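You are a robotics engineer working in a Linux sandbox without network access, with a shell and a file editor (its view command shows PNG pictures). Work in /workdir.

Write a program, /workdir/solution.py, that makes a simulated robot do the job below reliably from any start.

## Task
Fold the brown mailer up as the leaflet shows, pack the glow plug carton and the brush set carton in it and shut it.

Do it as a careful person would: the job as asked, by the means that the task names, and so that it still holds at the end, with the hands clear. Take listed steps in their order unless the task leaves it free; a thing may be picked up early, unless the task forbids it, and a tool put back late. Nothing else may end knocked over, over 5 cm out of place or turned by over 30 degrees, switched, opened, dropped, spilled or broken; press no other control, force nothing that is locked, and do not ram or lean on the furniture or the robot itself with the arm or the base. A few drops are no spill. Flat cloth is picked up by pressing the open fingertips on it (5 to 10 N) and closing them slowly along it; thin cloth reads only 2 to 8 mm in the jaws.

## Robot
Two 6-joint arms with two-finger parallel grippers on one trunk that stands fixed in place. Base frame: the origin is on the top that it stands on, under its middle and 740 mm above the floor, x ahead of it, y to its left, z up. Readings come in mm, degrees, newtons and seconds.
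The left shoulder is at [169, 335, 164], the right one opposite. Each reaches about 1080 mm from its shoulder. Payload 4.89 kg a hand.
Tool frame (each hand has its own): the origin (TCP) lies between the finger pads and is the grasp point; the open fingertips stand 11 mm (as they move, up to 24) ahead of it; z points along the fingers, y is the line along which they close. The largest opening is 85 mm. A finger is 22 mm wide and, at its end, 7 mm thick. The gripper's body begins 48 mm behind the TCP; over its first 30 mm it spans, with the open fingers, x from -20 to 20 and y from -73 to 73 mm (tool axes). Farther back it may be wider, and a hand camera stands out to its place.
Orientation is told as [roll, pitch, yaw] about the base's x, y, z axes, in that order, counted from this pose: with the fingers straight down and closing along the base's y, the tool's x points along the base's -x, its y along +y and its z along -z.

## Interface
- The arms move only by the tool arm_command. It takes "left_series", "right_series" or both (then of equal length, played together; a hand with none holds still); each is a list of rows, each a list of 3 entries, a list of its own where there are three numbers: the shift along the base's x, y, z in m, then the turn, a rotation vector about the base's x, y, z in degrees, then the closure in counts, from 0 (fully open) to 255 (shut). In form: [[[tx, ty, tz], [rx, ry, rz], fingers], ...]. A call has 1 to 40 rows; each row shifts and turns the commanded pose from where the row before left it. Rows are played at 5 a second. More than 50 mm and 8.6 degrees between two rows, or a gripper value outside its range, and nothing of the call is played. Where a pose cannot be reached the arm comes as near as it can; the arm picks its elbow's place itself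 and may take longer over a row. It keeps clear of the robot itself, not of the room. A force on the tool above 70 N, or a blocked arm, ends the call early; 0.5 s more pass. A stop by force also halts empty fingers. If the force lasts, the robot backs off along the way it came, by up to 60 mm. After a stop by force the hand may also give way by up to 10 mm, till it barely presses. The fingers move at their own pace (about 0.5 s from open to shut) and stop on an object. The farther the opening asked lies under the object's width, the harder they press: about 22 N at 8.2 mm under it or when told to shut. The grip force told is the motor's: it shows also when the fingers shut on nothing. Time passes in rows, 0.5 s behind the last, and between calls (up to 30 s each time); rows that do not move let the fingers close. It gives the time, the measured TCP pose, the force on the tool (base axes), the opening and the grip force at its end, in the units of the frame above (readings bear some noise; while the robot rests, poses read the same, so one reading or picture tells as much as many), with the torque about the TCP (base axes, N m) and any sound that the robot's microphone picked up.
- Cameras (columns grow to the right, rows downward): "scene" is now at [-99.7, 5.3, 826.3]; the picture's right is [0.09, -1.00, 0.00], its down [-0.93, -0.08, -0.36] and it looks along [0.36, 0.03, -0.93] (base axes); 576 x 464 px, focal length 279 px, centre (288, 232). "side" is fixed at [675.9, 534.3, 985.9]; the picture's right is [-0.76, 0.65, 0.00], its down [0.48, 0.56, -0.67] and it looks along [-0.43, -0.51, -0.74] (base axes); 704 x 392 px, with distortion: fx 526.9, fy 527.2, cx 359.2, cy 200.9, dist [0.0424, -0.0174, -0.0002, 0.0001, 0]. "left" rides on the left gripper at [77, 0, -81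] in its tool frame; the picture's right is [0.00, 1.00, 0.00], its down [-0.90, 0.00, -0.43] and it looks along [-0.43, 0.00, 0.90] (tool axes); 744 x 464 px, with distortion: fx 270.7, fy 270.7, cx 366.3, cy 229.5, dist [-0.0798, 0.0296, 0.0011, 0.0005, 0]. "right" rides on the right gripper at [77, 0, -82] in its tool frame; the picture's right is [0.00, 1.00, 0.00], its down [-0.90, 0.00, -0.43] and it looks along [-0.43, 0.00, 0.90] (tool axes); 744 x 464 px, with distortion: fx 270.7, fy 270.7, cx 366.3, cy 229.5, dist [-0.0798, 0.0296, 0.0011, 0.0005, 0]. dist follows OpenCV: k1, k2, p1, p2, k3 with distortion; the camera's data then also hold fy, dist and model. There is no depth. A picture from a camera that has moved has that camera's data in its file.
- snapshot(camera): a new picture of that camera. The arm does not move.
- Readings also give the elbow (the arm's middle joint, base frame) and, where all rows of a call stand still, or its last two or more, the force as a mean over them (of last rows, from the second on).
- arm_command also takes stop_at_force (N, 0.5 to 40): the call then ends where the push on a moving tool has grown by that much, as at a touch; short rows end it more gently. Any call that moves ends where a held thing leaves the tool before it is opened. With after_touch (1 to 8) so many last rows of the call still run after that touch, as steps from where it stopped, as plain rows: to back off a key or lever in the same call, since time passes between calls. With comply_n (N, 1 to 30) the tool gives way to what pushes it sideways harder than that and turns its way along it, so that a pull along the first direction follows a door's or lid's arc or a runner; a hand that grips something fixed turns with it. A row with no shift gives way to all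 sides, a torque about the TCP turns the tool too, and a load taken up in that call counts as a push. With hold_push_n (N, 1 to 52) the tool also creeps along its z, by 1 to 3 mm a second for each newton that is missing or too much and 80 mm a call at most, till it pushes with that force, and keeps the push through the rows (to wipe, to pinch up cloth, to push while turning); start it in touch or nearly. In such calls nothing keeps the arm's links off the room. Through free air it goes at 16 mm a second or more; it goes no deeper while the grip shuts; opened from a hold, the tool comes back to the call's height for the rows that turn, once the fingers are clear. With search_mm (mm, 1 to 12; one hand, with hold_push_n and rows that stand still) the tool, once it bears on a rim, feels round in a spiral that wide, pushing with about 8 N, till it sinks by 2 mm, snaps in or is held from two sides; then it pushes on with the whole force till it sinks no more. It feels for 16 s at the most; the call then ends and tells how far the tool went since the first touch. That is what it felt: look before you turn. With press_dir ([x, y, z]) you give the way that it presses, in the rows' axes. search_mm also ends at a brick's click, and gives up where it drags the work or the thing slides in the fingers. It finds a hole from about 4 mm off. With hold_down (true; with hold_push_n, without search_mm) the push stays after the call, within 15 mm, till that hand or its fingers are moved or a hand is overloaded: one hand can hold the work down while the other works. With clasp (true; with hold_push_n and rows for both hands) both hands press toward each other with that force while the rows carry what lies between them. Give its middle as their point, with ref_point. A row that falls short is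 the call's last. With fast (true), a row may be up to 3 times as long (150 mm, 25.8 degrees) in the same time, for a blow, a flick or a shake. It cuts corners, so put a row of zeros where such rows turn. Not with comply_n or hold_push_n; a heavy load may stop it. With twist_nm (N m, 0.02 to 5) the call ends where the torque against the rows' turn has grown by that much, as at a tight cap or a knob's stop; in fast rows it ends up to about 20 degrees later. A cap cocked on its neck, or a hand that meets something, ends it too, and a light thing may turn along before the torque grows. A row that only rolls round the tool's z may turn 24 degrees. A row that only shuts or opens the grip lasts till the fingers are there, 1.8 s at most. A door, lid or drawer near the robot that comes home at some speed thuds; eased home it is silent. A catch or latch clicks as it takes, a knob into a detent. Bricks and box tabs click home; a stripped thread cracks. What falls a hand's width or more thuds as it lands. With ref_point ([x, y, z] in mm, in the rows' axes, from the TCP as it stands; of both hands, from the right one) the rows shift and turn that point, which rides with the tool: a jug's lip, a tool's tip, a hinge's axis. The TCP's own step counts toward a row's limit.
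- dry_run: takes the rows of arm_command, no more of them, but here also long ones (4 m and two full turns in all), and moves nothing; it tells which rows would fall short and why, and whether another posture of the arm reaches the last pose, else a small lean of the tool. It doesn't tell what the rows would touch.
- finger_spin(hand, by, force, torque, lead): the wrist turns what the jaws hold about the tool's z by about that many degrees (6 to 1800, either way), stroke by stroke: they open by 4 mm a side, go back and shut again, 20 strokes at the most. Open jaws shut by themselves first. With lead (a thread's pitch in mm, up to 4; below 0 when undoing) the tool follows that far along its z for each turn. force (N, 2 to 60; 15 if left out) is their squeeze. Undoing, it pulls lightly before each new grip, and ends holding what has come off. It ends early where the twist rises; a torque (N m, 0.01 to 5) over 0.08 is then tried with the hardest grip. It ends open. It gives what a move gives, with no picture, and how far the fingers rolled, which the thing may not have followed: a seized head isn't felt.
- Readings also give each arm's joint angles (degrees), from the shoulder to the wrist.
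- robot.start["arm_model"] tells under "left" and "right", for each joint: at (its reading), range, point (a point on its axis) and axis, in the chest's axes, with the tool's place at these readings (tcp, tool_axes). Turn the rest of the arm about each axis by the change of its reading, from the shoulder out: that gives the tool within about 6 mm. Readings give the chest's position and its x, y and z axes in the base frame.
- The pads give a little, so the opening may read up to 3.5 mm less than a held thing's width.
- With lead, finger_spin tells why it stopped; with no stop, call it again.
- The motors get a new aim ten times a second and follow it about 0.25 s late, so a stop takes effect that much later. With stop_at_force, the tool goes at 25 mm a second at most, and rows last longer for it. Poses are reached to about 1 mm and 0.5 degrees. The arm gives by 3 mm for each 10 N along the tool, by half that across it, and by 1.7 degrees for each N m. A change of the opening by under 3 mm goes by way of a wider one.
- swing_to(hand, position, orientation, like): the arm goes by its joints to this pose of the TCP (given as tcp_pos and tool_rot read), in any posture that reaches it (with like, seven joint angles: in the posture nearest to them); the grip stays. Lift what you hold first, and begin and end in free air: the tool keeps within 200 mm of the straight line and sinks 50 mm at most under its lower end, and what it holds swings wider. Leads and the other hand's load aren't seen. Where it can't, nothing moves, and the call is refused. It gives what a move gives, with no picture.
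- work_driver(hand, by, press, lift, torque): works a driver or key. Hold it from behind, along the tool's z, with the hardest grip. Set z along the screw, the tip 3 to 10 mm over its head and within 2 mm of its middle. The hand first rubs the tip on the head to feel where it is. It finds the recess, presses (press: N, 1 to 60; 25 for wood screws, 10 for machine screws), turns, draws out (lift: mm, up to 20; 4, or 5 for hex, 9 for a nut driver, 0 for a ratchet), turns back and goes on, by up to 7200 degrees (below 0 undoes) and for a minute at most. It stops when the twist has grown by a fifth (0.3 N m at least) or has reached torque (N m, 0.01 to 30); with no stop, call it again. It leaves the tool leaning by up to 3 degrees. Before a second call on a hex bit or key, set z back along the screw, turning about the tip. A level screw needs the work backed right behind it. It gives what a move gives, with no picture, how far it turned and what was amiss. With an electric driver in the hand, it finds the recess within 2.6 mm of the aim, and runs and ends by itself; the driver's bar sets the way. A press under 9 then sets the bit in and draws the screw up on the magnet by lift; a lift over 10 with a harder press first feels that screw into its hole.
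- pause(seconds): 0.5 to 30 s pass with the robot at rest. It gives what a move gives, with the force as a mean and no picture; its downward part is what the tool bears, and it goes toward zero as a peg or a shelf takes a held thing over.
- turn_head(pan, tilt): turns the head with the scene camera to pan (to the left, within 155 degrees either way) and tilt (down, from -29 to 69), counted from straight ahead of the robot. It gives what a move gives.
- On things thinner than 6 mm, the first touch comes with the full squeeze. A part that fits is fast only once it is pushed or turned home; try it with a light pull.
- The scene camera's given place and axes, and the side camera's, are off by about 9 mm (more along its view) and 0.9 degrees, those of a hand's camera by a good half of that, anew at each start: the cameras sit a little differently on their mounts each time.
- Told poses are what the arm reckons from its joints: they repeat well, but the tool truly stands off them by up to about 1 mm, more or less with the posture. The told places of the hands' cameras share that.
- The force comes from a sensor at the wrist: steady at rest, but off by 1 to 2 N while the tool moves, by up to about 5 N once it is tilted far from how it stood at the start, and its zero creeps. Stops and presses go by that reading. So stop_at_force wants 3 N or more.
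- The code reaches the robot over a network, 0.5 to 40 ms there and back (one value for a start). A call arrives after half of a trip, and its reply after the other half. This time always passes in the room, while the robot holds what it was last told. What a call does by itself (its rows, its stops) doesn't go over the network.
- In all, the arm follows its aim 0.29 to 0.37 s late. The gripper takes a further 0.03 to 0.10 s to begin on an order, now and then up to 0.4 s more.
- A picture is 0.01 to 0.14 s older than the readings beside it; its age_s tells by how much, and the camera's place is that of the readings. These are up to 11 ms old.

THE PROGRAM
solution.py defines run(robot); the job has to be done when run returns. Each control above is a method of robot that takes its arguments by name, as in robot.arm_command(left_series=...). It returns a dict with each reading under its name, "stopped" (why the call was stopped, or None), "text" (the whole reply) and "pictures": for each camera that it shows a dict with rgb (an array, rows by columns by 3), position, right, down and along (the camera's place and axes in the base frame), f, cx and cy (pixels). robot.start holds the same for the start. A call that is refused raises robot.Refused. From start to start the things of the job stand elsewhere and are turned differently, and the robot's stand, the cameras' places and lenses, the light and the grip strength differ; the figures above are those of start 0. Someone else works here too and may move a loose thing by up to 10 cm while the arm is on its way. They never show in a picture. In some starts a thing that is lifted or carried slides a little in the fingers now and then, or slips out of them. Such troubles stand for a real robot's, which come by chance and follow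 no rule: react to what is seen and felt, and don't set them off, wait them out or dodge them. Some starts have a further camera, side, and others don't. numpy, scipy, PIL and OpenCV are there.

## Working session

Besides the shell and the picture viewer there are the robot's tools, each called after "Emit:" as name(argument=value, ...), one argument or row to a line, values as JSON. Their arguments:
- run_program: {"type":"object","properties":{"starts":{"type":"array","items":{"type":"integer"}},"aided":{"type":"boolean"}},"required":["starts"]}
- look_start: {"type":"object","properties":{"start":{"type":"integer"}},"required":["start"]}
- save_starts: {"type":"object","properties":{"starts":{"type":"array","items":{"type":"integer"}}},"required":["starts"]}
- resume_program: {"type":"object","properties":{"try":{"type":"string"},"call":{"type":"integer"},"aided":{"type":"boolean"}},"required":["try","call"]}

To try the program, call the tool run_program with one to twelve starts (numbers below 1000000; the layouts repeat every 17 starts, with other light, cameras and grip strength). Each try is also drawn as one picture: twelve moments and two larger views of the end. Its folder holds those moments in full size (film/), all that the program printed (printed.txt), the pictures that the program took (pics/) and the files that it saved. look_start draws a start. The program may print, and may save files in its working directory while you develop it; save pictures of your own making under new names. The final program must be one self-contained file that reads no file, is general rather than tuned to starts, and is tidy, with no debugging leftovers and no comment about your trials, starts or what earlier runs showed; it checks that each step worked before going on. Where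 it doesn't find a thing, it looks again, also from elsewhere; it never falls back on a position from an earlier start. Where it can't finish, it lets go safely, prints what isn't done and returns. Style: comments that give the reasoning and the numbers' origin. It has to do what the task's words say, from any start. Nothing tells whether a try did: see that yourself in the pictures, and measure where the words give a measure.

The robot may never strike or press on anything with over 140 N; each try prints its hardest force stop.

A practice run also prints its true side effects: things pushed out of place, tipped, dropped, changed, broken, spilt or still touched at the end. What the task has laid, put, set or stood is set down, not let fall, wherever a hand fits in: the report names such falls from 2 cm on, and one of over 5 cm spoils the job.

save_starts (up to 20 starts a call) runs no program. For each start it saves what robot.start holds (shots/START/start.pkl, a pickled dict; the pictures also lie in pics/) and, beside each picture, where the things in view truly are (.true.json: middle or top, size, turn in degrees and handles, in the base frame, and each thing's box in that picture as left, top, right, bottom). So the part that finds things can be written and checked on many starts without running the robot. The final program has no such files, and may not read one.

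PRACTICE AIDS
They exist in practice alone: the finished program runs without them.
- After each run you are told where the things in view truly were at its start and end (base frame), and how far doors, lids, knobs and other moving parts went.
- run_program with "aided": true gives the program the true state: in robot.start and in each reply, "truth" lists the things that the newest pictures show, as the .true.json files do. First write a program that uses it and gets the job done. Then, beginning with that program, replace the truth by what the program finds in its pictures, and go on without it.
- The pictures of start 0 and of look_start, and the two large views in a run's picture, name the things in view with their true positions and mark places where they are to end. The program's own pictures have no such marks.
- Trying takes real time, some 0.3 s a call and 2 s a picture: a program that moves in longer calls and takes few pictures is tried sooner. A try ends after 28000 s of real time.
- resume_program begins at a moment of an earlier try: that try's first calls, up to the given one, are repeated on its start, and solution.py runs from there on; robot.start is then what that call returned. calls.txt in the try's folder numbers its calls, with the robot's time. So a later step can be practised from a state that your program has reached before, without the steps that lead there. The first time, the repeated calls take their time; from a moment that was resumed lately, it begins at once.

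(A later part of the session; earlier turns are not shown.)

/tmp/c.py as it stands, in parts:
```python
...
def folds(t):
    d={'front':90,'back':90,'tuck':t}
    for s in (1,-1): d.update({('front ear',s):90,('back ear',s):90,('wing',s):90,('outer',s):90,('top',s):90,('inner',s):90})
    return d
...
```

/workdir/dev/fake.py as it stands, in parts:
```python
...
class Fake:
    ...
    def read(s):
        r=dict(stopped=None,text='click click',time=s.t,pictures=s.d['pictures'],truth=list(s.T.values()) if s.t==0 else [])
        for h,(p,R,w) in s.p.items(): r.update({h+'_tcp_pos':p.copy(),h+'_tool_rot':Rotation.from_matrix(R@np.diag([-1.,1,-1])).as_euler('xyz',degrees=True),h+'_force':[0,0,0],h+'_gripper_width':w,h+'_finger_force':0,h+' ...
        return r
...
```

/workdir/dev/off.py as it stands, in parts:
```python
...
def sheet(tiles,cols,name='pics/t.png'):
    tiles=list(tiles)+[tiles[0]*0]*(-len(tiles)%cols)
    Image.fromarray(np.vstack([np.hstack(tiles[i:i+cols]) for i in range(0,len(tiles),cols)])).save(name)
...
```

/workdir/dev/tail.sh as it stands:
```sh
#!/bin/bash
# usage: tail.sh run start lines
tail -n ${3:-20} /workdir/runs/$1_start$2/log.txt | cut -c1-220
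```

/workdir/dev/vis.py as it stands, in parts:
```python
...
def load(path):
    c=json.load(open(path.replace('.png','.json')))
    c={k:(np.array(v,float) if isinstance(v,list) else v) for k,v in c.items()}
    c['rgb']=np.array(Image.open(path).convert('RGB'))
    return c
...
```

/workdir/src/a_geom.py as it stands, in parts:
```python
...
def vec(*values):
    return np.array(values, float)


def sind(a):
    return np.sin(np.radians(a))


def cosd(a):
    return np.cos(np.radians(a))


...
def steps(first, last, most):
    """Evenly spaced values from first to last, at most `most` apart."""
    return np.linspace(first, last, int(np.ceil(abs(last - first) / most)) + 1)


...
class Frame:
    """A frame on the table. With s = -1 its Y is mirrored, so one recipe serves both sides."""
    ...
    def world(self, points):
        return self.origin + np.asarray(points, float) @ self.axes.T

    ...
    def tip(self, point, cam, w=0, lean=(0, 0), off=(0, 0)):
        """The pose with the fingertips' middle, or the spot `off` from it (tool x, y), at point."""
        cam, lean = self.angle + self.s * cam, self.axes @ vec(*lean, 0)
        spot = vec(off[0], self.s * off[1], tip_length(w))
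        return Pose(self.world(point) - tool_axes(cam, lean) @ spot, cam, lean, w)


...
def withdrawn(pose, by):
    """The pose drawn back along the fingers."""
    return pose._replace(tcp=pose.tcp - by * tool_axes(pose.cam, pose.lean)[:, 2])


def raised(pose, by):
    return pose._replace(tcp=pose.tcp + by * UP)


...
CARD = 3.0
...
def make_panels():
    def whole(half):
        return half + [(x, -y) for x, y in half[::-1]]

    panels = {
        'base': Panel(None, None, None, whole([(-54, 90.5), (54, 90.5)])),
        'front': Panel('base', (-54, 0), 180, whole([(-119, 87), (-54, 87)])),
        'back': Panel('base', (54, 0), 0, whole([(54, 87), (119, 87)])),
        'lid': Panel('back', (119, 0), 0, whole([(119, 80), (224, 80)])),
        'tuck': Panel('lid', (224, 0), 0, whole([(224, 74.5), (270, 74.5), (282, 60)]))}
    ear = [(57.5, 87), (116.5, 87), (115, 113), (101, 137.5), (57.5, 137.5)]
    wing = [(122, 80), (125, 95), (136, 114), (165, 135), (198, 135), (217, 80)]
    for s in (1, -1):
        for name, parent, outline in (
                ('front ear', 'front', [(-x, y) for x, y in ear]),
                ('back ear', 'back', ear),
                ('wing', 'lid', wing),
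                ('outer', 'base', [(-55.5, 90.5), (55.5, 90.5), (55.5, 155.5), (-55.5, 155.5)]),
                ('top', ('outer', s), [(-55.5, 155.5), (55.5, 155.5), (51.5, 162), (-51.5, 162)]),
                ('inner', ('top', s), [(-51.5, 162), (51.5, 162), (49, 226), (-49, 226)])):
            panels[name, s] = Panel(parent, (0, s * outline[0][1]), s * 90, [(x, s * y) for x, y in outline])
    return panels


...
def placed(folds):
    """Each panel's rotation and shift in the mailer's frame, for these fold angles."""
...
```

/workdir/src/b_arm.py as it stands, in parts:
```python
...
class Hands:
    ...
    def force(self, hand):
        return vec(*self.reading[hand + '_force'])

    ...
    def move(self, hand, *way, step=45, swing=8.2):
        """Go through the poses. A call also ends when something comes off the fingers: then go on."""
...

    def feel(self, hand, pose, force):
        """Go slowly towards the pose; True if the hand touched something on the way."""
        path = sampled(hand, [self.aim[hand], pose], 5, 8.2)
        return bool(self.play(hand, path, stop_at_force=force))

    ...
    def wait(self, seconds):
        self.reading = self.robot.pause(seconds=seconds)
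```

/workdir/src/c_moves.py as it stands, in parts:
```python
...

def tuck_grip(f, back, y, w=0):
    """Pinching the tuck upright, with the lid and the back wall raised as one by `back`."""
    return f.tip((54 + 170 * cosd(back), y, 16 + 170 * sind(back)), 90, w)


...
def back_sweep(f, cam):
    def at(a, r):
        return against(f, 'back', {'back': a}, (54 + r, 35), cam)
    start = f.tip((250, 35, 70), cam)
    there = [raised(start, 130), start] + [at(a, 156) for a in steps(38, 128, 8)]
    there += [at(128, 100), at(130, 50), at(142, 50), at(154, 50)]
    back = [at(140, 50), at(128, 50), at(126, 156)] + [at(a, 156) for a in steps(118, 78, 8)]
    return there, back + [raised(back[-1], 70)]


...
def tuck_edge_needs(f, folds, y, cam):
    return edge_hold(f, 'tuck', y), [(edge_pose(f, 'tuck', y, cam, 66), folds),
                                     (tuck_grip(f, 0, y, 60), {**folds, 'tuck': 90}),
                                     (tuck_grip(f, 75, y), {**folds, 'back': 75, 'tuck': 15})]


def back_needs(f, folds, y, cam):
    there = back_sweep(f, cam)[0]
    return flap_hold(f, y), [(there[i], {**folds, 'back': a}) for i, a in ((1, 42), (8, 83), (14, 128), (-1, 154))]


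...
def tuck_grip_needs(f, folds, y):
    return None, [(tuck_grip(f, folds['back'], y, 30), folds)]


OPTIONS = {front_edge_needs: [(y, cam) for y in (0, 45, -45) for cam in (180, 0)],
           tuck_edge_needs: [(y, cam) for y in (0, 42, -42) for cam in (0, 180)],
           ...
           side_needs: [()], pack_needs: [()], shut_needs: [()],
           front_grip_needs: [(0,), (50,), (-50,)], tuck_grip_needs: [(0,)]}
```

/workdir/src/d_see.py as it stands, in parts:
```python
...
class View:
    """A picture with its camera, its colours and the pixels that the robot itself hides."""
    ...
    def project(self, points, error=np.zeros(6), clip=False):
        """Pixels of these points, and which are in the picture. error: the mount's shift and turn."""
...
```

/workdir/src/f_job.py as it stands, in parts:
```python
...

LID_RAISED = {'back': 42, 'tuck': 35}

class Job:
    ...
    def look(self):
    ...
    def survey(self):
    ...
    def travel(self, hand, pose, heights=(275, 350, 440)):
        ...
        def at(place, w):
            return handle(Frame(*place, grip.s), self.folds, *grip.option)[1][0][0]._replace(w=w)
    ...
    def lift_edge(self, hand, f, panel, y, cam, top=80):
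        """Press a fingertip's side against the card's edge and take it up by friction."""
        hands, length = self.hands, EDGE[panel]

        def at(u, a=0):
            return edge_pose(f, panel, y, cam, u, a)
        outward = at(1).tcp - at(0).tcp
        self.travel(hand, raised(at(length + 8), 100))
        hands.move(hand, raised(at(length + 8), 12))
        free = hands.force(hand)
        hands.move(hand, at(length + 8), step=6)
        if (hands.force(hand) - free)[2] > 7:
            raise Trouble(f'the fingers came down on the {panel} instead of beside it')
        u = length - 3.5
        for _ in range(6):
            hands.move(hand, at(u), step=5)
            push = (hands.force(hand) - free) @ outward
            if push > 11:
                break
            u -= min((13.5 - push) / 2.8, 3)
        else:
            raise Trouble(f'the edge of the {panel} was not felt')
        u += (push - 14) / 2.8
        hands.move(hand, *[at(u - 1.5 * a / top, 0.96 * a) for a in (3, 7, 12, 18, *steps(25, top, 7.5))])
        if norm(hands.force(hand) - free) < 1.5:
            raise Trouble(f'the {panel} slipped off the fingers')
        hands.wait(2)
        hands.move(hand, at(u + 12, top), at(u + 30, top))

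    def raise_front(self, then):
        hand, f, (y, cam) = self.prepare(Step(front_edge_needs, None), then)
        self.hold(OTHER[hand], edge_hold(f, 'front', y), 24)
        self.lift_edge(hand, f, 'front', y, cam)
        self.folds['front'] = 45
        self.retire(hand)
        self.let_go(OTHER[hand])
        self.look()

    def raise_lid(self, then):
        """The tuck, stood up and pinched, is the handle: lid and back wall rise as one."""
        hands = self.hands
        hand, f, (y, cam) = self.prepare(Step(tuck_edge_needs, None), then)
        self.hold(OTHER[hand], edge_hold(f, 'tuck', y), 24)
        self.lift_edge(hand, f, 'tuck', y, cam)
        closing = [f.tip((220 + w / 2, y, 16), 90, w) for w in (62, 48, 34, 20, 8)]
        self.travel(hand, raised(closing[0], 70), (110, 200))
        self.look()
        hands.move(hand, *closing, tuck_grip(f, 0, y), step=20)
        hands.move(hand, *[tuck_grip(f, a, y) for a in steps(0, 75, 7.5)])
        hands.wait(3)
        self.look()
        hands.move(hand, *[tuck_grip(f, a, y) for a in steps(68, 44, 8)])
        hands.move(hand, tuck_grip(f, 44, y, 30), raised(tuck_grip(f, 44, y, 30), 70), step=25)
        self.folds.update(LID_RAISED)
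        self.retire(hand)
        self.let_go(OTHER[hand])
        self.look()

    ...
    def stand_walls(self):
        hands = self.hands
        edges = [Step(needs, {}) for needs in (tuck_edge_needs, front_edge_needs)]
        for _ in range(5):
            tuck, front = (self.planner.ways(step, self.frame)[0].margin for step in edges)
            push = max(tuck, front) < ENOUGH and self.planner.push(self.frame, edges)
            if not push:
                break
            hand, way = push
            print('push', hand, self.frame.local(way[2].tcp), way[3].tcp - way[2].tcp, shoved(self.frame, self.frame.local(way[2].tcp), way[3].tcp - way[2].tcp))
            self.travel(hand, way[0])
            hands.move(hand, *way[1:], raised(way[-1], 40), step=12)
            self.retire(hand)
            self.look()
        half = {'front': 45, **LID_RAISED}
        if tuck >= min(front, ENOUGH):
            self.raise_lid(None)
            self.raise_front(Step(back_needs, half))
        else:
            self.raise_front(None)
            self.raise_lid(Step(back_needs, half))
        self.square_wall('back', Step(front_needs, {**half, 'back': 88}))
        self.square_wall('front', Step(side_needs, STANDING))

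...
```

```bash
cd /workdir; sed -n '30,70p' runs/063_start14/log.txt | cut -c1-200; dev/tail.sh 063 14 10; grep -n "edge" dev/lib.py | head; ls runs/063_start14 runs/063_start14/pics
```

```text
#23 51s r19 tip[214.3  35.7  41.3] F[-0.2  0.7 -0.9] w0.0 oF[-1.7  0.2  0.8] el139 j7 35 
#23 dry_run {'right_series': [[[0.0, 0.0, 0.10504999999999998], [0.0, 0.0, 0.0], 255], [[0.0, 0.0, 0.10505], [0.0, 0.0, 0.0], 255], [[-0.008925000000000011, -0.040650000000000006, 0.00625], [8.7530519
#24 55s r17 tip[ 213.4 -116.8  280.8] F[-0.8 -0.8 -0.2] w0.0 oF[-0.7  1.   1.1] el122 j7 39 
#25 scene  at[112.0, -120.0, 2.0] -4 tilt0
#25 dry_run {'left_series': [[[0.0, 0.0, 0.0], [0.0, -1.1827687721692454e-14, -1.662336782733666e-14], 255], [[-0.008626872787973923, -0.025329871783667444, -0.002091666666666697], [2.8562924362688107
#26 65s l40 tip[ 74.1 153.8  42.5] F[ 0.1 -0.3 -0.2] w0.0 oF[-1.3 -1.  -0.5] el133 j7 -132 
#27 68s l14 tip[ 19.5 138.7  42.3] F[-0.5 -0.5 -0.4] w0.0 oF[-1.  -1.3  0.3] el134 j7 -124 
#27 dry_run {'left_series': [[[0.0, 0.0, 0.10454999999999998], [1.242404172446686e-17, -1.242404172446686e-17, 7.95138670365879e-16], 255], [[0.0, 0.0, 0.10455000000000002], [0.0, 0.0, 0.0], 255], [[0
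#28 77s l40 tip[158.  448.2 279.5] F[-0.9  0.1  0.8] w0.0 oF[-1.4 -1.5 -0.4] el122 j7 40 
#29 scene  at[96.0, -127.0, 2.0] 3 tilt0
#29 dry_run {'right_series': [[[0.0, 0.0, 0.0], [0.0, -7.80229820296519e-15, 1.097042884270424e-14], 255], [[-0.032710529440520136, 0.03019640266174372, -0.003137499999999989], [-4.525714671843772, -1
#30 84s r27 tip[-50.1  41.2 120.7] F[-0.5 -0.6 -0.8] w0.0 oF[-0.8  0.2  0.9] el138 j7 -14 
#31 85s r5 tip[-25.5  41.7   2.7] F[-3.4 -2.5 21.9] w0.0 oF[-0.8  0.1  0.3] el148 j7 -19 
#31 dry_run {'left_series': [[[0.0, 0.0, 0.0], [0.0, -4.39811077046127e-15, -6.286565112580234e-15], 255], [[0.02334734494973077, -0.09972610917779545, -0.006], [8.495455891493908, -11.112835097343337
#32 89s l17 tip[301.1  42.3 100. ] F[ 0.  -1.1  0.1] w0.0 oF[-3.1 -1.9 21.8] el102 j7 46 
#33 90s l2 tip[301.6  42.2  11.7] F[-0.  -0.4  0.2] w0.0 oF[-3.  -1.6 21.4] el106 j7 46 
#34 91s l2 tip[301.7  42.1   0.6] F[-0.3 -0.4  0.6] w0.0 oF[-3.  -1.9 21.6] el107 j7 46 
#35 92s l3 tip[294.1  42.6   0.6] F[11.8  1.3  1.4] w0.0 oF[-3.6 -1.5 21.6] el108 j7 46 
#36 96s l13 tip[248.9  42.6  49.5] F[ 2.8 -0.3  0.6] w0.0 oF[-9.1 -0.3 21.5] el102 j7 43 
#37 pause {'seconds': 2}
#38 99s l2 tip[251.8  42.5  81.1] F[ 0.6 -0.9 -0.8] w0.0 oF[-8.2 -0.5 21.6] el100 j7 43 
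#38 dry_run {'left_series': [[[0.0, 0.0, 0.006200000000000003], [-2.087239009710433e-15, 0.0, -6.9823114491503765e-15], 255], [[-0.0018355242347013814, -0.00023030863083224062, 0.0], [5.70070826066132
#39 103s l14 tip[251.2  42.4  86.4] F[2.5 0.7 0.8] w62.7 oF[-4.7 -0.7 21. ] el107 j7 140 
#40 scene tuck=81 lid=11 back=7 at[94.0, -127.0, 2.0] 3 tilt0
#41 106s l9 tip[226.9  41.3  16.8] F[ 5.7 -0.6  1.5] w0.0 oF[-4.7 -0.7 20.9] el112 j7 142 
#42 109s l11 tip[ 99.5  42.1 180. ] F[ 0.1 -0.4  0.3] w0.0 oF[-4.1 -1.  20.8] el107 j7 153 
#43 pause {'seconds': 3}
#44 scene  at[94.0, -127.0, 2.0] 3 tilt0
#45 114s l4 tip[178.   41.5 134.3] F[-0.1 -0.6  0.3] w0.0 oF[-4.3 -1.1 20.8] el108 j7 146 
#46 115s l4 tip[178.2  41.7 204.2] F[-0.5 -0.3 -0.4] w30.0 oF[-3.7 -1.1 20.5] el101 j7 146 
#46 dry_run {'left_series': [[[0.0, 0.0, 0.047699999999999985], [2.6401088664492087e-17, 0.0, -7.544241514051014e-15], 165], [[0.007574999999999989, 0.1015, 0.00625], [-8.75018859549141, -0.0076056307
#47 119s l13 tip[228.4 431.9 279.7] F[-0.6 -0.1  1.6] w0.0 oF[-4.5 -1.7 20.9] el122 j7 40 
#48 120s r3 tip[-49.4  40.9 119. ] F[-0.4 -0.2 -1.3] w0.0 oF[-1.2  0.8  1.2] el138 j7 -14 
#48 dry_run {'right_series': [[[0.0, 0.0, 0.06645000000000002], [7.056855699497178e-15, 7.951386703658792e-16, -3.2526141234654245e-14], 255], [[0.0, 0.0, 0.06645], [0.0, 0.0, 0.0], 255], [[0.0328, -0
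#49 126s r27 tip[ 195.1 -201.   281.8] F[-2.2 -1.2 -0.6] w0.0 oF[-0.7  0.5  0.8] el122 j7 40 
#50 scene tuck=59 at[94.0, -127.0, 2.0] 3 tilt1
#50 dry_run {'left_series': [[[0.0, 0.0, 0.0], [0.0, -8.05699105831676e-15, -1.1492238595131847e-14], 255], [[0.0023083949306819136, -0.0556472626093647, -0.0030249999999999774], [4.346668358778405, -
#51 136s l28 tip[223.6  -1.4  88.7] F[0.  0.1 0.1] w38.1 oF[-1.6 -1.3  0.1] el102 j7 -36 
#52 137s l3 tip[224.6  -1.2  19.4] F[-0.  -0.5  2.6] w38.1 oF[-1.5 -1.3 -0.4] el106 j7 -36 
#53 138s l1 tip[224.6  -1.2  18. ] F[-0.3 -0.1  0.5] w0.0 oF[-1.5 -1.3 -0.5] el106 j7 -36 
#54 141s l10 tip[272.6 273.8  19.6] F[-0.4 -0.7  0.2] w0.0 oF[-1.3 -1.4 -0.2] el138 j7 -29 
#107 dry_run {'right_series': [[[0.0, 0.0, 0.08475], [7.951386703658794e-16, 0.0, -3.1805546814635176e-15], 165], [[0.0, 0.0, 0.08475], [0.0, 0.0, 0.0], 165], [[0.0, 0.0, 0.08475], [0.0, 0.0, 0.0], 165], [[0.0, 0.0, 0.08
#107 dry_run {'right_series': [[[0.0, 0.0, 0.087], [7.951386703658794e-16, 0.0, -3.1805546814635176e-15], 165], [[0.0, 0.0, 0.087], [0.0, 0.0, 0.0], 165], [[0.050580000000000014, -0.07222, 0.0], [11.620466922044844, 9.23
#107 dry_run {'right_series': [[[0.0, 0.0, 0.083], [7.951386703658794e-16, 0.0, -3.1805546814635176e-15], 165], [[0.0, 0.0, 0.083], [0.0, 0.0, 0.0], 165], [[0.0, 0.0, 0.083], [0.0, 0.0, 0.0], 165], [[0.050580000000000014
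#107 dry_run {'right_series': [[[0.0, 0.0, 0.08475], [7.951386703658794e-16, 0.0, -3.1805546814635176e-15], 165], [[0.0, 0.0, 0.08475], [0.0, 0.0, 0.0], 165], [[0.0, 0.0, 0.08475], [0.0, 0.0, 0.0], 165], [[0.0, 0.0, 0.08
#107 dry_run {'right_series': [[[0.0, 0.0, 0.087], [7.951386703658794e-16, 0.0, -3.1805546814635176e-15], 165], [[0.0, 0.0, 0.087], [0.0, 0.0, 0.0], 165], [[0.014580000000000013, -0.01622, 0.0], [11.620466922044844, 9.23
#107 dry_run {'right_series': [[[0.0, 0.0, 0.083], [7.951386703658794e-16, 0.0, -3.1805546814635176e-15], 165], [[0.0, 0.0, 0.083], [0.0, 0.0, 0.0], 165], [[0.0, 0.0, 0.083], [0.0, 0.0, 0.0], 165], [[0.014580000000000013
#107 dry_run {'right_series': [[[0.0, 0.0, 0.08475], [7.951386703658794e-16, 0.0, -3.1805546814635176e-15], 165], [[0.0, 0.0, 0.08475], [0.0, 0.0, 0.0], 165], [[0.0, 0.0, 0.08475], [0.0, 0.0, 0.0], 165], [[0.0, 0.0, 0.08
#107 dry_run {'right_series': [[[0.0, 0.0, 0.087], [7.951386703658794e-16, 0.0, -3.1805546814635176e-15], 165], [[0.0, 0.0, 0.087], [0.0, 0.0, 0.0], 165], [[0.06658000000000001, -0.01622, 0.0], [11.620466922044844, 9.236
#107 dry_run {'right_series': [[[0.0, 0.0, 0.083], [7.951386703658794e-16, 0.0, -3.1805546814635176e-15], 165], [[0.0, 0.0, 0.083], [0.0, 0.0, 0.0], 165], [[0.0, 0.0, 0.083], [0.0, 0.0, 0.0], 165], [[0.06658000000000001,
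#107 dry_run {'right_series': [[[0.0, 0.0, 0.08475], [7.951386703658794e-16, 0.0, -3.1805546814635176e-15], 165], [[0.0, 0.0, 0.08475], [0.0, 0.0, 0.0], 165], [[0.0, 0.0, 0.08475], [0.0, 0.0, 0.0], 165], [[0.0, 0.0, 0.08
137:        b.go(h,s.at(L+clear,z0),s.at(L-8,z0),stop_at_force=4,v=2,tag='edge')
138:        u=s.u(); print('edge off %.1f z0 %.1f'%(u-L,s.o[2]-1.5)); s.o+=(u-L)*s.e
198:    """fingertip onto the table beside the edge, then against it till it pushes with force; returns the commanded u"""
runs/063_start14:
calls.txt
film
film.png
log.txt
pics
printed.txt
solution.py
survey.pkl

runs/063_start14/pics:
000_left.json
000_left.png
000_right.json
000_right.png
000_scene.json
000_scene.png
000_side.json
000_side.png
002_scene.json
002_scene.png
008_scene.json
008_scene.png
009_left.json
009_left.png
010_right.json
010_right.png
011_scene.json
011_scene.png
032_scene.json
032_scene.png
040_scene.json
040_scene.png
048_scene.json
048_scene.png
066_scene.json
066_scene.png
071_scene.json
071_scene.png
081_scene.json
081_scene.png
094_scene.json
094_scene.png
107_scene.json
107_scene.png
120_scene.json
120_scene.png
132_scene.json
132_scene.png
152_scene.json
152_scene.png
```

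```bash
cd /workdir; sed -i 's/s.n+=name!=.dry_run.; s.say(f.#{s.n} {name} {kw}.); return r/s.n+=1; s.say(f"#{s.n} {name} "+(r["text"][-150:] if "would fall" in r["text"] else "ok") if name=="dry_run" else f"#{s.n} {name} {kw}"); return r/' dev/dbg.py; grep -n "dry_run" dev/dbg.py | cut -c1-250; grep -v dry_run runs/063_start0/log.txt | sed -n '11,30p' | cut -c1-200; ls runs/063_start12/film; tail -3 runs/063_start12/calls.txt | cut -c1-300; sed -n 190,225p dev/lib.py
```

```text
36:            r=getattr(s.robot,name)(**kw); s.n+=1; s.say(f"#{s.n} {name} "+(r["text"][-150:] if "would fall" in r["text"] else "ok") if name=="dry_run" else f"#{s.n} {name} {kw}"); return r
#11 16s r15 tip[196.7 864.4 356.8] F[-0.2  0.3 -0.6] w0.0 oF[-0.5 -1.3 -0.9] el101 j7 -1 
#12 21s l23 tip[ 41.4 381.   64. ] F[-1.1 -0.7 -0.1] w76.4 oF[0.1 0.2 0.3] el100 j7 4 
#13 30s l26 tip[  24.1 -266.6  278.5] F[-0.1 -1.2 -0.8] w0.0 oF[-0.   0.6 -0.5] el123 j7 39 
#14 37s r34 tip[ -1.1 447.4  56.6] F[-2.  -1.  -0.3] w0.0 oF[-0.9 -0.7 -1.2] el148 j7 -18 
#15 41s r13 tip[ 36.6 388.3  56.1] F[-1.6 -1.4 -0.3] w0.0 oF[-1.  -1.3 -0.8] el146 j7 -4 
#16 46s r22 tip[-86.7 354.6 281. ] F[ 0.3  0.7 -0.8] w0.0 oF[-0.3 -1.1 -0.5] el122 j7 40 
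#17 scene  at[277.0, 49.0, 2.0] 170 tilt0
#18 51s r15 tip[196.4 864.5 355.7] F[-0.7 -0.2 -0.3] w0.0 oF[-1.1 -0.8 -1.6] el101 j7 -2 
#19 56s l22 tip[ 83.8 325.8  58.3] F[-0.9  0.   0.6] w76.0 oF[-0.2  0.8 -0.4] el88 j7 12 
#20 57s l2 tip[ 83.7 325.8  12.8] F[-0.9 -0.3  1.4] w75.6 oF[-0.8  0.3 -0.3] el90 j7 12 
#21 58s l1 tip[ 83.7 326.1   7.2] F[-0.8 -1.1  2.9] w52.0 oF[-0.1  0.2 -0.7] el90 j7 12 
#22 60s l24 tip[ 75.7 214.8 106.3] F[-0.5 -0.1  0.9] w0.0 oF[0.2 0.4 0.5] el104 j7 22 stopped in row 8 (left hand): the held thing left the tool
#23 65s l19 tip[  25.5 -502.7   30.2] F[-0.   0.1  0.4] w0.0 oF[0.2 1.  0.4] el149 j7 9 
#24 66s l2 tip[  25.3 -503.1    4.2] F[-0.2  0.1  1.7] w0.0 oF[0.6 0.9 0.1] el151 j7 9 
#25 67s l1 tip[  25.5 -503.    13.7] F[-0.2 -0.5  1.4] w76.4 oF[0.6 0.7 0.1] el151 j7 9 
#26 68s l1 tip[  25.6 -501.4   58.7] F[-0.2 -0.3  0.4] w76.4 oF[0.1 0.6 0.9] el148 j7 9 
#27 71s l12 tip[  24.5 -267.8  280.7] F[-0.2 -1.6 -1. ] w0.0 oF[0.2 0.4 0.1] el122 j7 39 
#28 75s r15 tip[-86.1 355.5 281. ] F[ 0.2  1.5 -0.8] w0.0 oF[-0.5 -0.7 -0.6] el122 j7 40 
#29 scene  at[277.0, 49.0, 2.0] 170 tilt0
#30 80s r15 tip[196.7 864.7 356.4] F[-0.1 -0.2 -0.6] w0.0 oF[-0.  -1.7 -0.3] el101 j7 -1 
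00_0s.png
01_7s.png
02_16s.png
03_29s.png
04_44s.png
05_65s.png
06_83s.png
07_96s.png
08_110s.png
09_117s.png
10_131s.png
11_143s.png
76 140.7 s arm_command
77 141.8 s arm_command
78 142.9 s arm_command
        for h,rows in (('left',left_series),('right',right_series)):
            for d,rv,c in rows or []:
                P=s.p[h]; P[0]=P[0]+1000*np.array(d); P[1]=Rot.from_rotvec(rv,degrees=True).as_matrix()@P[1]; P[2]=85.2*(1-c/255); s.t+=.2
            if rows and 'stop_at_force' in kw: P[0]=P[0]-6*unit(d)
        return s.read()


def bite(t,force,clear=8,low=12,up=100):
    """fingertip onto the table beside the edge, then against it till it pushes with force; returns the commanded u"""
    b,h,L=t.b,t.h,t.L
    b.go(h,t.at(L+clear,up),t.at(L+clear,low),tag='over'); F0=b.F(h)
    b.go(h,t.at(L+clear,-6),stop_at_force=3,v=4,tag='table')
    t.o[2]=b.tip(h)[2]+1.5; u=L-force/3+1
    for i in range(6):
        b.go(h,t.at(u,-1.8),v=5,tag='bite'); F=(b.F(h)-F0)@b.f.M@t.e
        print('bite u-L %.1f true %.1f F %.1f Fz %.1f'%(u-L,t.u()-L,F,b.F(h)[2]))
        if F>force-2 or isinstance(b.robot,Fake): break
        u-=min((force-F)/2.8,3)
    t.o+=(t.u()+F/7-L)*t.e
    return F
def lift_side(b,h,sy,top=80):
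    t=Fold(b,h,(0,sy*155.5),sy*90,70.5,True); L=t.L
    bite(t,14); pre=5.5
    way=[]
    for a in [3,7,12,18]+list(np.linspace(25,top,int((top-25)/7.5)+1)):
        t.lean=15*a/top; way.append(t.polar(L-pre-1.5*a/top,a*0.96,1.5))
    b.go(h,*way[:7],tag='lift1',show=True); b.snap('side')
    b.go(h,*way[7:],tag='lift2',show=True); b.snap('side')
    b.go(h,t.polar(L+6,top,1.5),t.polar(L+25,top,1.5),tag='release'); b.snap('side')

def roll(b,h,sy,X=-5,cam=180):
    def T(Y,z,w,lean): return b.f.tip((X,sy*Y,z),cam,w,lean,sy*90,off=(0,-sy*(w/2+3.5)*(1 if cam==180 else -1)))   # middle of the inner fingertip
    def go(way,tag,**k): b.go(h,*way,tag=tag,show=True,**k); b.snap('side')
    b.go(h,T(238,110,0,20),T(238,15,0,20),tag='behind')
    go([T(216,18,0,20),T(202,36,0,20),T(190,53,0,20)],'A1',v=12)
    go([T(93+110*cosd(a),110*sind(a),0,20) for a in range(35,71,7)],'A2',v=15)
```

View /workdir/runs/063_start12/film.png

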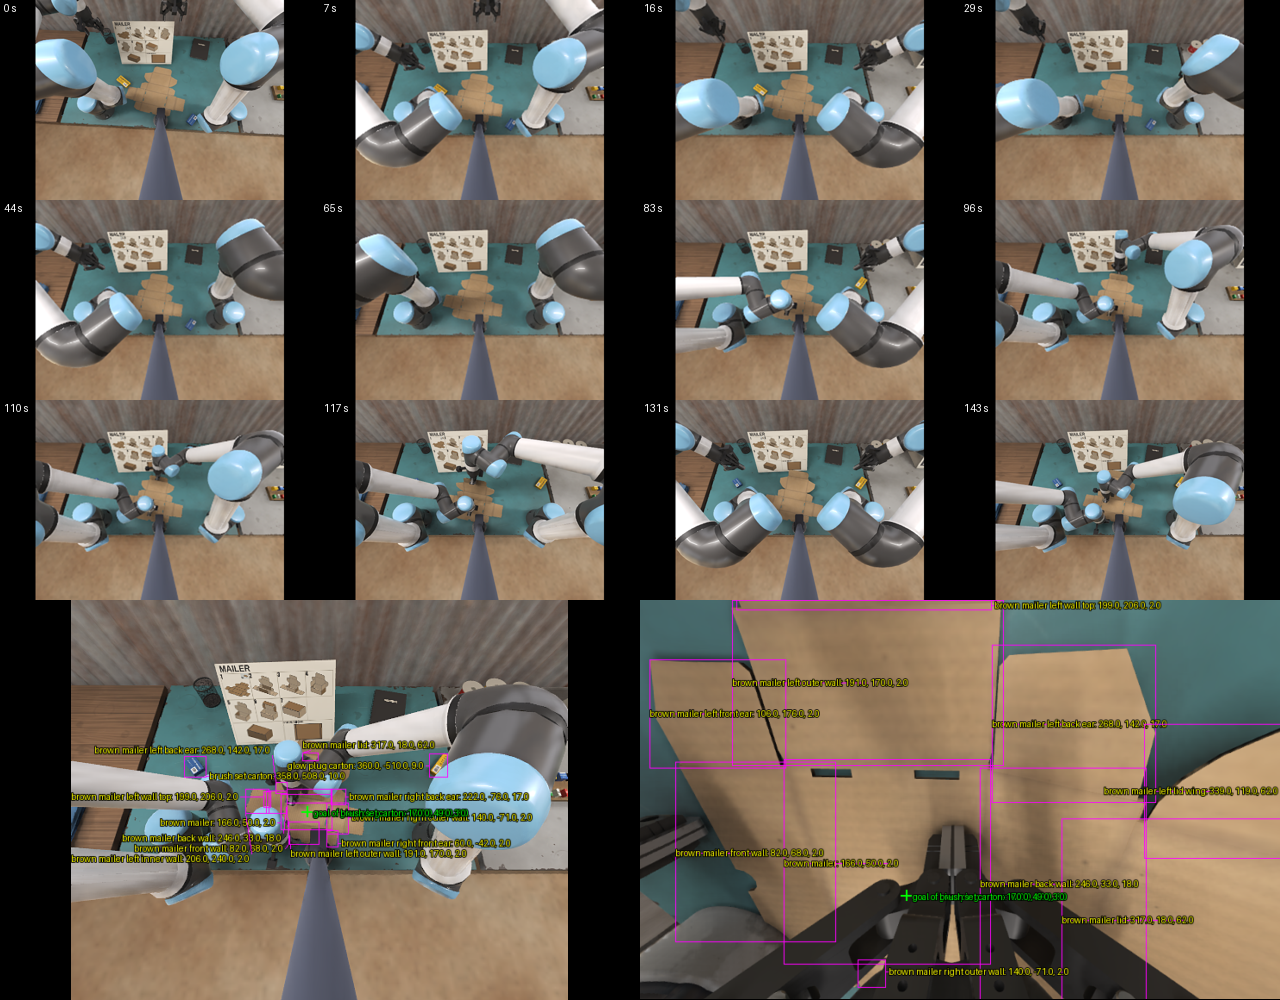

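```bash
cd /workdir; python3 - <<'E'
import sys; sys.path.insert(0,'/workdir/dev')
from off import *
S=pickle.load(open('runs/063_start4/survey.pkl','rb'))
f=Frame(242,14,204); tiles=[]
for name,pic,links in S[1:]:
    v=View(name,pic,links)
    g=np.stack(np.meshgrid(np.arange(-150,310,1.),np.arange(-250,250,1.),indexing='ij'),-1); P=f.world(np.pad(g,((0,0),(0,0),(0,1)),constant_values=3))
    px,ok=v.project(P); tiles.append(cv2.remap(v.rgb,*np.moveaxis(px.astype(np.float32),2,0),cv2.INTER_CUBIC))
sheet(tiles,3)
E
grep -v dry_run runs/063_start0/log.txt | tail -n 9 | cut -c1-200; grep -v dry_run runs/063_start14/log.txt | sed -n '86,101p' | cut -c1-200;  grep -c dry_run runs/063_start14/log.txt
```

```text
#59 168s r37 tip[-136.5    0.9   99.4] F[-0.3  0.9  0.8] w0.0 oF[ 4.1 -3.5 24.3] el106 j7 -132 
#60 169s r2 tip[-136.7    1.1   10.9] F[ 0.3  0.2 -0.2] w0.0 oF[ 4.  -3.8 24.3] el111 j7 -132 
#61 170s r2 tip[-136.9    1.1   -0.5] F[ 0.4 -0.1 -0.1] w0.0 oF[ 4.5 -3.9 24.3] el111 j7 -132 
#62 171s r3 tip[-125.7    0.7   -0. ] F[-1.5  0.1  1.8] w0.0 oF[ 3.8 -3.5 24.2] el112 j7 -131 
#63 172s r1 tip[-123.1    1.1   -0.1] F[-1.8 -0.1  2.8] w0.0 oF[ 3.8 -3.3 24.1] el112 j7 -131 
#64 173s r1 tip[-120.9    1.    -0.2] F[-3.8  1.2  3. ] w0.0 oF[ 4.  -3.7 23.7] el113 j7 -131 
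#65 173s r1 tip[-120.1    1.1   -0. ] F[-10.5   1.8   1.5] w0.0 oF[ 4.  -3.5 23.8] el113 j7 -130 
#66 174s r1 tip[-120.1    1.1    0.1] F[-12.3   1.1   1.1] w0.0 oF[ 3.8 -3.1 24.2] el113 j7 -130 
#67 177s r13 tip[-76.5   0.4  45.7] F[-0.7  0.4 -0.1] w0.0 oF[ 6.2 -2.4 24.1] el107 j7 -134 
#86 scene tuck=45 at[212.0, 25.0, 2.0] 37 tilt0
#87 213s l22 tip[ 42.8 -44.9 122.7] F[-0.2 -0.8  0.7] w0.0 oF[-2.3 -0.2 -0.2] el121 j7 -10 
#88 214s l5 tip[ 34.9 -44.6   3. ] F[-0.6  6.3 24.2] w0.0 oF[-2.3 -0.7 -0.6] el129 j7 -9 
#89 220s r22 tip[-137.8  -46.4  100.5] F[ 0.2  1.1 -0.3] w0.0 oF[-0.4  6.3 23.9] el139 j7 17 
#90 221s r2 tip[-138.3  -45.9   12.8] F[-0.4  0.7 -0.5] w0.0 oF[-0.8  6.  24. ] el147 j7 17 
#91 222s r2 tip[-137.4  -46.3    0.7] F[-0.3  0.9 -0.3] w0.0 oF[-0.8  5.7 24.2] el148 j7 17 
#92 223s r3 tip[-129.6  -46.2    0.2] F[-10.6  -0.1   2.2] w0.0 oF[-0.   5.4 23.7] el146 j7 16 
#93 224s r1 tip[-129.1  -46.3    0.2] F[-13.1  -2.1   3.3] w0.0 oF[ 1.8  4.9 23.5] el146 j7 17 
#94 227s r13 tip[-80.2 -46.3  60.2] F[-8.7 -0.4 10.7] w0.0 oF[ 4.   3.9 22.7] el147 j7 17 
#95 pause {'seconds': 2}
#96 230s r2 tip[-81.8 -46.3  87.9] F[-0.9  0.3 -1.4] w0.0 oF[ 4.1  3.9 22.7] el145 j7 17 
#97 235s r21 tip[-135.4 -326.3  280.7] F[-2.1 -0.3 -0.6] w0.0 oF[ 3.6  3.5 22.7] el122 j7 40 
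#98 237s l3 tip[ 44.2 -46.2 122.5] F[-0.5 -0.1 -0.1] w0.0 oF[-1.8  0.2 -0.7] el121 j7 -10 
#99 242s l22 tip[246.1 180.8 281.4] F[0.2 0.6 0.5] w0.0 oF[-1.7 -0.2 -0.1] el122 j7 39 
#100 scene tuck=45 at[214.0, 26.0, 2.0] 37 tilt0
#101 252s r32 tip[-109.9   -2.4   83.6] F[-2.  -0.7 -1. ] w38.1 oF[-0.3  0.1  0.8] el153 j7 -59 
43
```

View /workdir/pics/t.png

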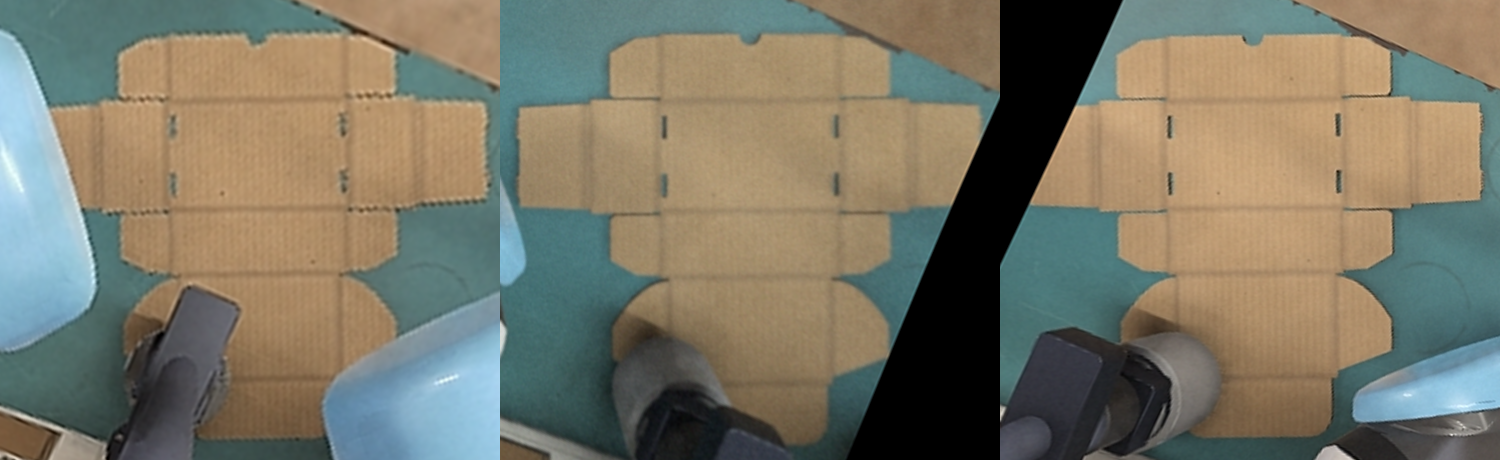

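```bash
cd /workdir; grep -v dry_run runs/063_start14/log.txt | tail -n 7 | cut -c1-200; python3 - <<'E'
def sub(path,old,new,count=1):
    s=open(path).read(); assert old in s,(path,old); open(path,'w').write(s.replace(old,new,count))
M='src/c_moves.py'; J='src/f_job.py'
sub(M,'''def tuck_grip(f, back, y, w=0):
    """Pinching the tuck upright, with the lid and the back wall raised as one by `back`."""
    return f.tip((54 + 170 * cosd(back), y, 16 + 170 * sind(back)), 90, w)
''','''def tuck_grip(f, back, lid, slant, y, w=0, r=16, aside=0):
    """Pinching the tuck r from its crease; slant is its angle from the table, aside counts outwards."""
    rotation, shift = placed({'back': back, 'lid': lid})['lid']
    crease = rotation @ vec(224, y, CARD / 2) + shift
    tips = crease + r * vec(cosd(slant), 0, sind(slant)) + aside * vec(sind(slant), 0, -cosd(slant))
    return f.tip(tips, 90, w, (90 - slant, 0))


def tuck_catch(f, y):
    """The tuck has sprung back to some 30 degrees: the outer finger gets under it and draws it up."""
    closing = [tuck_grip(f, 0, 0, 62, y, w, 16 + w / 3, max(0, w / 2 - 4)) for w in (48, 36, 24, 12, 0)]
    return [withdrawn(closing[0], 60), *closing]
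''')
sub(M,'''                                     (tuck_grip(f, 0, y, 60), {**folds, 'tuck': 90}),
                                     (tuck_grip(f, 75, y), {**folds, 'back': 75, 'tuck': 15})]''','''                                     (tuck_catch(f, y)[1], {**folds, 'tuck': 60}),
                                     (tuck_grip(f, 75, 0, 90, y), {**folds, 'back': 75, 'tuck': 15})]''')
sub(M,'''[(tuck_grip(f, folds['back'], y, 30), folds)]''','''[(tuck_grip(f, folds['back'], 0, np.clip(folds['back'] + folds['tuck'], 62, 110), y, 30, 22), folds)]''')
sub(M,"for y in (0, 45, -45) for cam in (180, 0)]","for y in (28, -28, 58, -58) for cam in (180, 0)]")
sub(M,"front_grip_needs: [(0,), (50,), (-50,)]","front_grip_needs: [(26,), (-26,), (58,), (-58,)]")
sub(J,'''        closing = [f.tip((220 + w / 2, y, 16), 90, w) for w in (62, 48, 34, 20, 8)]
        self.travel(hand, raised(closing[0], 70), (110, 200))
        self.look()
        hands.move(hand, *closing, tuck_grip(f, 0, y), step=20)
        hands.move(hand, *[tuck_grip(f, a, y) for a in steps(0, 75, 7.5)])
        hands.wait(3)
        self.look()
        hands.move(hand, *[tuck_grip(f, a, y) for a in steps(68, 44, 8)])
        hands.move(hand, tuck_grip(f, 44, y, 30), raised(tuck_grip(f, 44, y, 30), 70), step=25)
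''','''        catch = tuck_catch(f, y)
        self.travel(hand, catch[0], (110, 200))
        self.look()
        hands.move(hand, *catch[1:], step=20)
        hands.move(hand, *[tuck_grip(f, a, 0, min(90, 62 + a), y) for a in steps(0, 75, 7.5)])
        hands.wait(3)
        self.look()
        hands.move(hand, *[tuck_grip(f, a, 0, min(90, a + 40), y) for a in steps(68, 33, 8)])
        free = hands.aim[hand]._replace(w=30)
        hands.move(hand, free, withdrawn(free, 70), step=25)
''')
sub(J,"LID_RAISED = {'back': 42, 'tuck': 35}","LID_RAISED = {'back': 31, 'tuck': 35}")
sub(J,'''        hands.move(hand, at(u + 12, top), at(u + 30, top))''','''        hands.move(hand, at(length + 8, top - 12), at(length + 20, 48), raised(at(length + 20, 48), 40), step=20)''')
sub(J,'''        hands.move(hand, raised(at(length + 8), 12))
        free = hands.force(hand)
        hands.move(hand, at(length + 8), step=6)
        if (hands.force(hand) - free)[2] > 7:''','''        free = hands.weigh(hand, raised(at(length + 8), 12))
        if (hands.weigh(hand, at(length + 8), step=4) - free)[2] > 7:''')
sub(J,'''            hands.move(hand, at(u), step=5)
            push = (hands.force(hand) - free) @ outward''','''            push = (hands.weigh(hand, at(u), step=5) - free) @ outward''')
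sub('src/b_arm.py','''    def feel(self''','''    def weigh(self, hand, pose, **pace):
        """Go to the pose and read the force there: rows that stand still give it as a mean."""
        self.move(hand, pose, pose, pose, pose, **pace)
        return self.force(hand)

    def feel(self''')
sub(J,"self.folds['front'] = 45","self.folds['front'] = 39")
sub(J,"half = {'front': 45,","half = {'front': 39,")
sub(M,"[at(a, 156) for a in steps(38, 128, 8)]","[at(a, 156) for a in steps(32, 128, 8)]")
sub(M,"for i, a in ((1, 42), (8, 83), (14, 128), (-1, 154))","for i, a in ((1, 31), (8, 80), (14, 128), (-1, 154))")
sub('src/a_geom.py',"whole([(-119, 87), (-54, 87)])","whole([(-119, 87), (-54, 87)])")
E
```

```text
#101 252s r32 tip[-109.9   -2.4   83.6] F[-2.  -0.7 -1. ] w38.1 oF[-0.3  0.1  0.8] el153 j7 -59 
#102 253s r3 tip[-69.9  -1.8  26.3] F[-2.1 -0.5 -1.3] w38.1 oF[-0.4  0.7  0.9] el152 j7 -63 
#103 254s r1 tip[-67.2  -1.8  29.5] F[0.5 0.7 8.5] w3.9 oF[-0.5  0.7  1.3] el152 j7 -64 
#104 256s r6 tip[32.6 77.2 30.7] F[-4.3 -2.9  8. ] w2.8 oF[-0.5  0.8  1.2] el130 j7 -53 
#105 257s r1 tip[32.5 77.3 30.5] F[-6.5 -0.8 12. ] w2.8 oF[-0.5  0.4  1.2] el130 j7 -53 
#106 258s r1 tip[32.3 77.3 31.1] F[-2.4 -0.3 -1.6] w30.0 oF[-0.6  0.7  1.3] el130 j7 -53 
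#107 259s r3 tip[-7.1 82.6 82.1] F[-1.  -0.2 -1.3] w30.0 oF[-0.3  0.8  0.8] el132 j7 -49 
```

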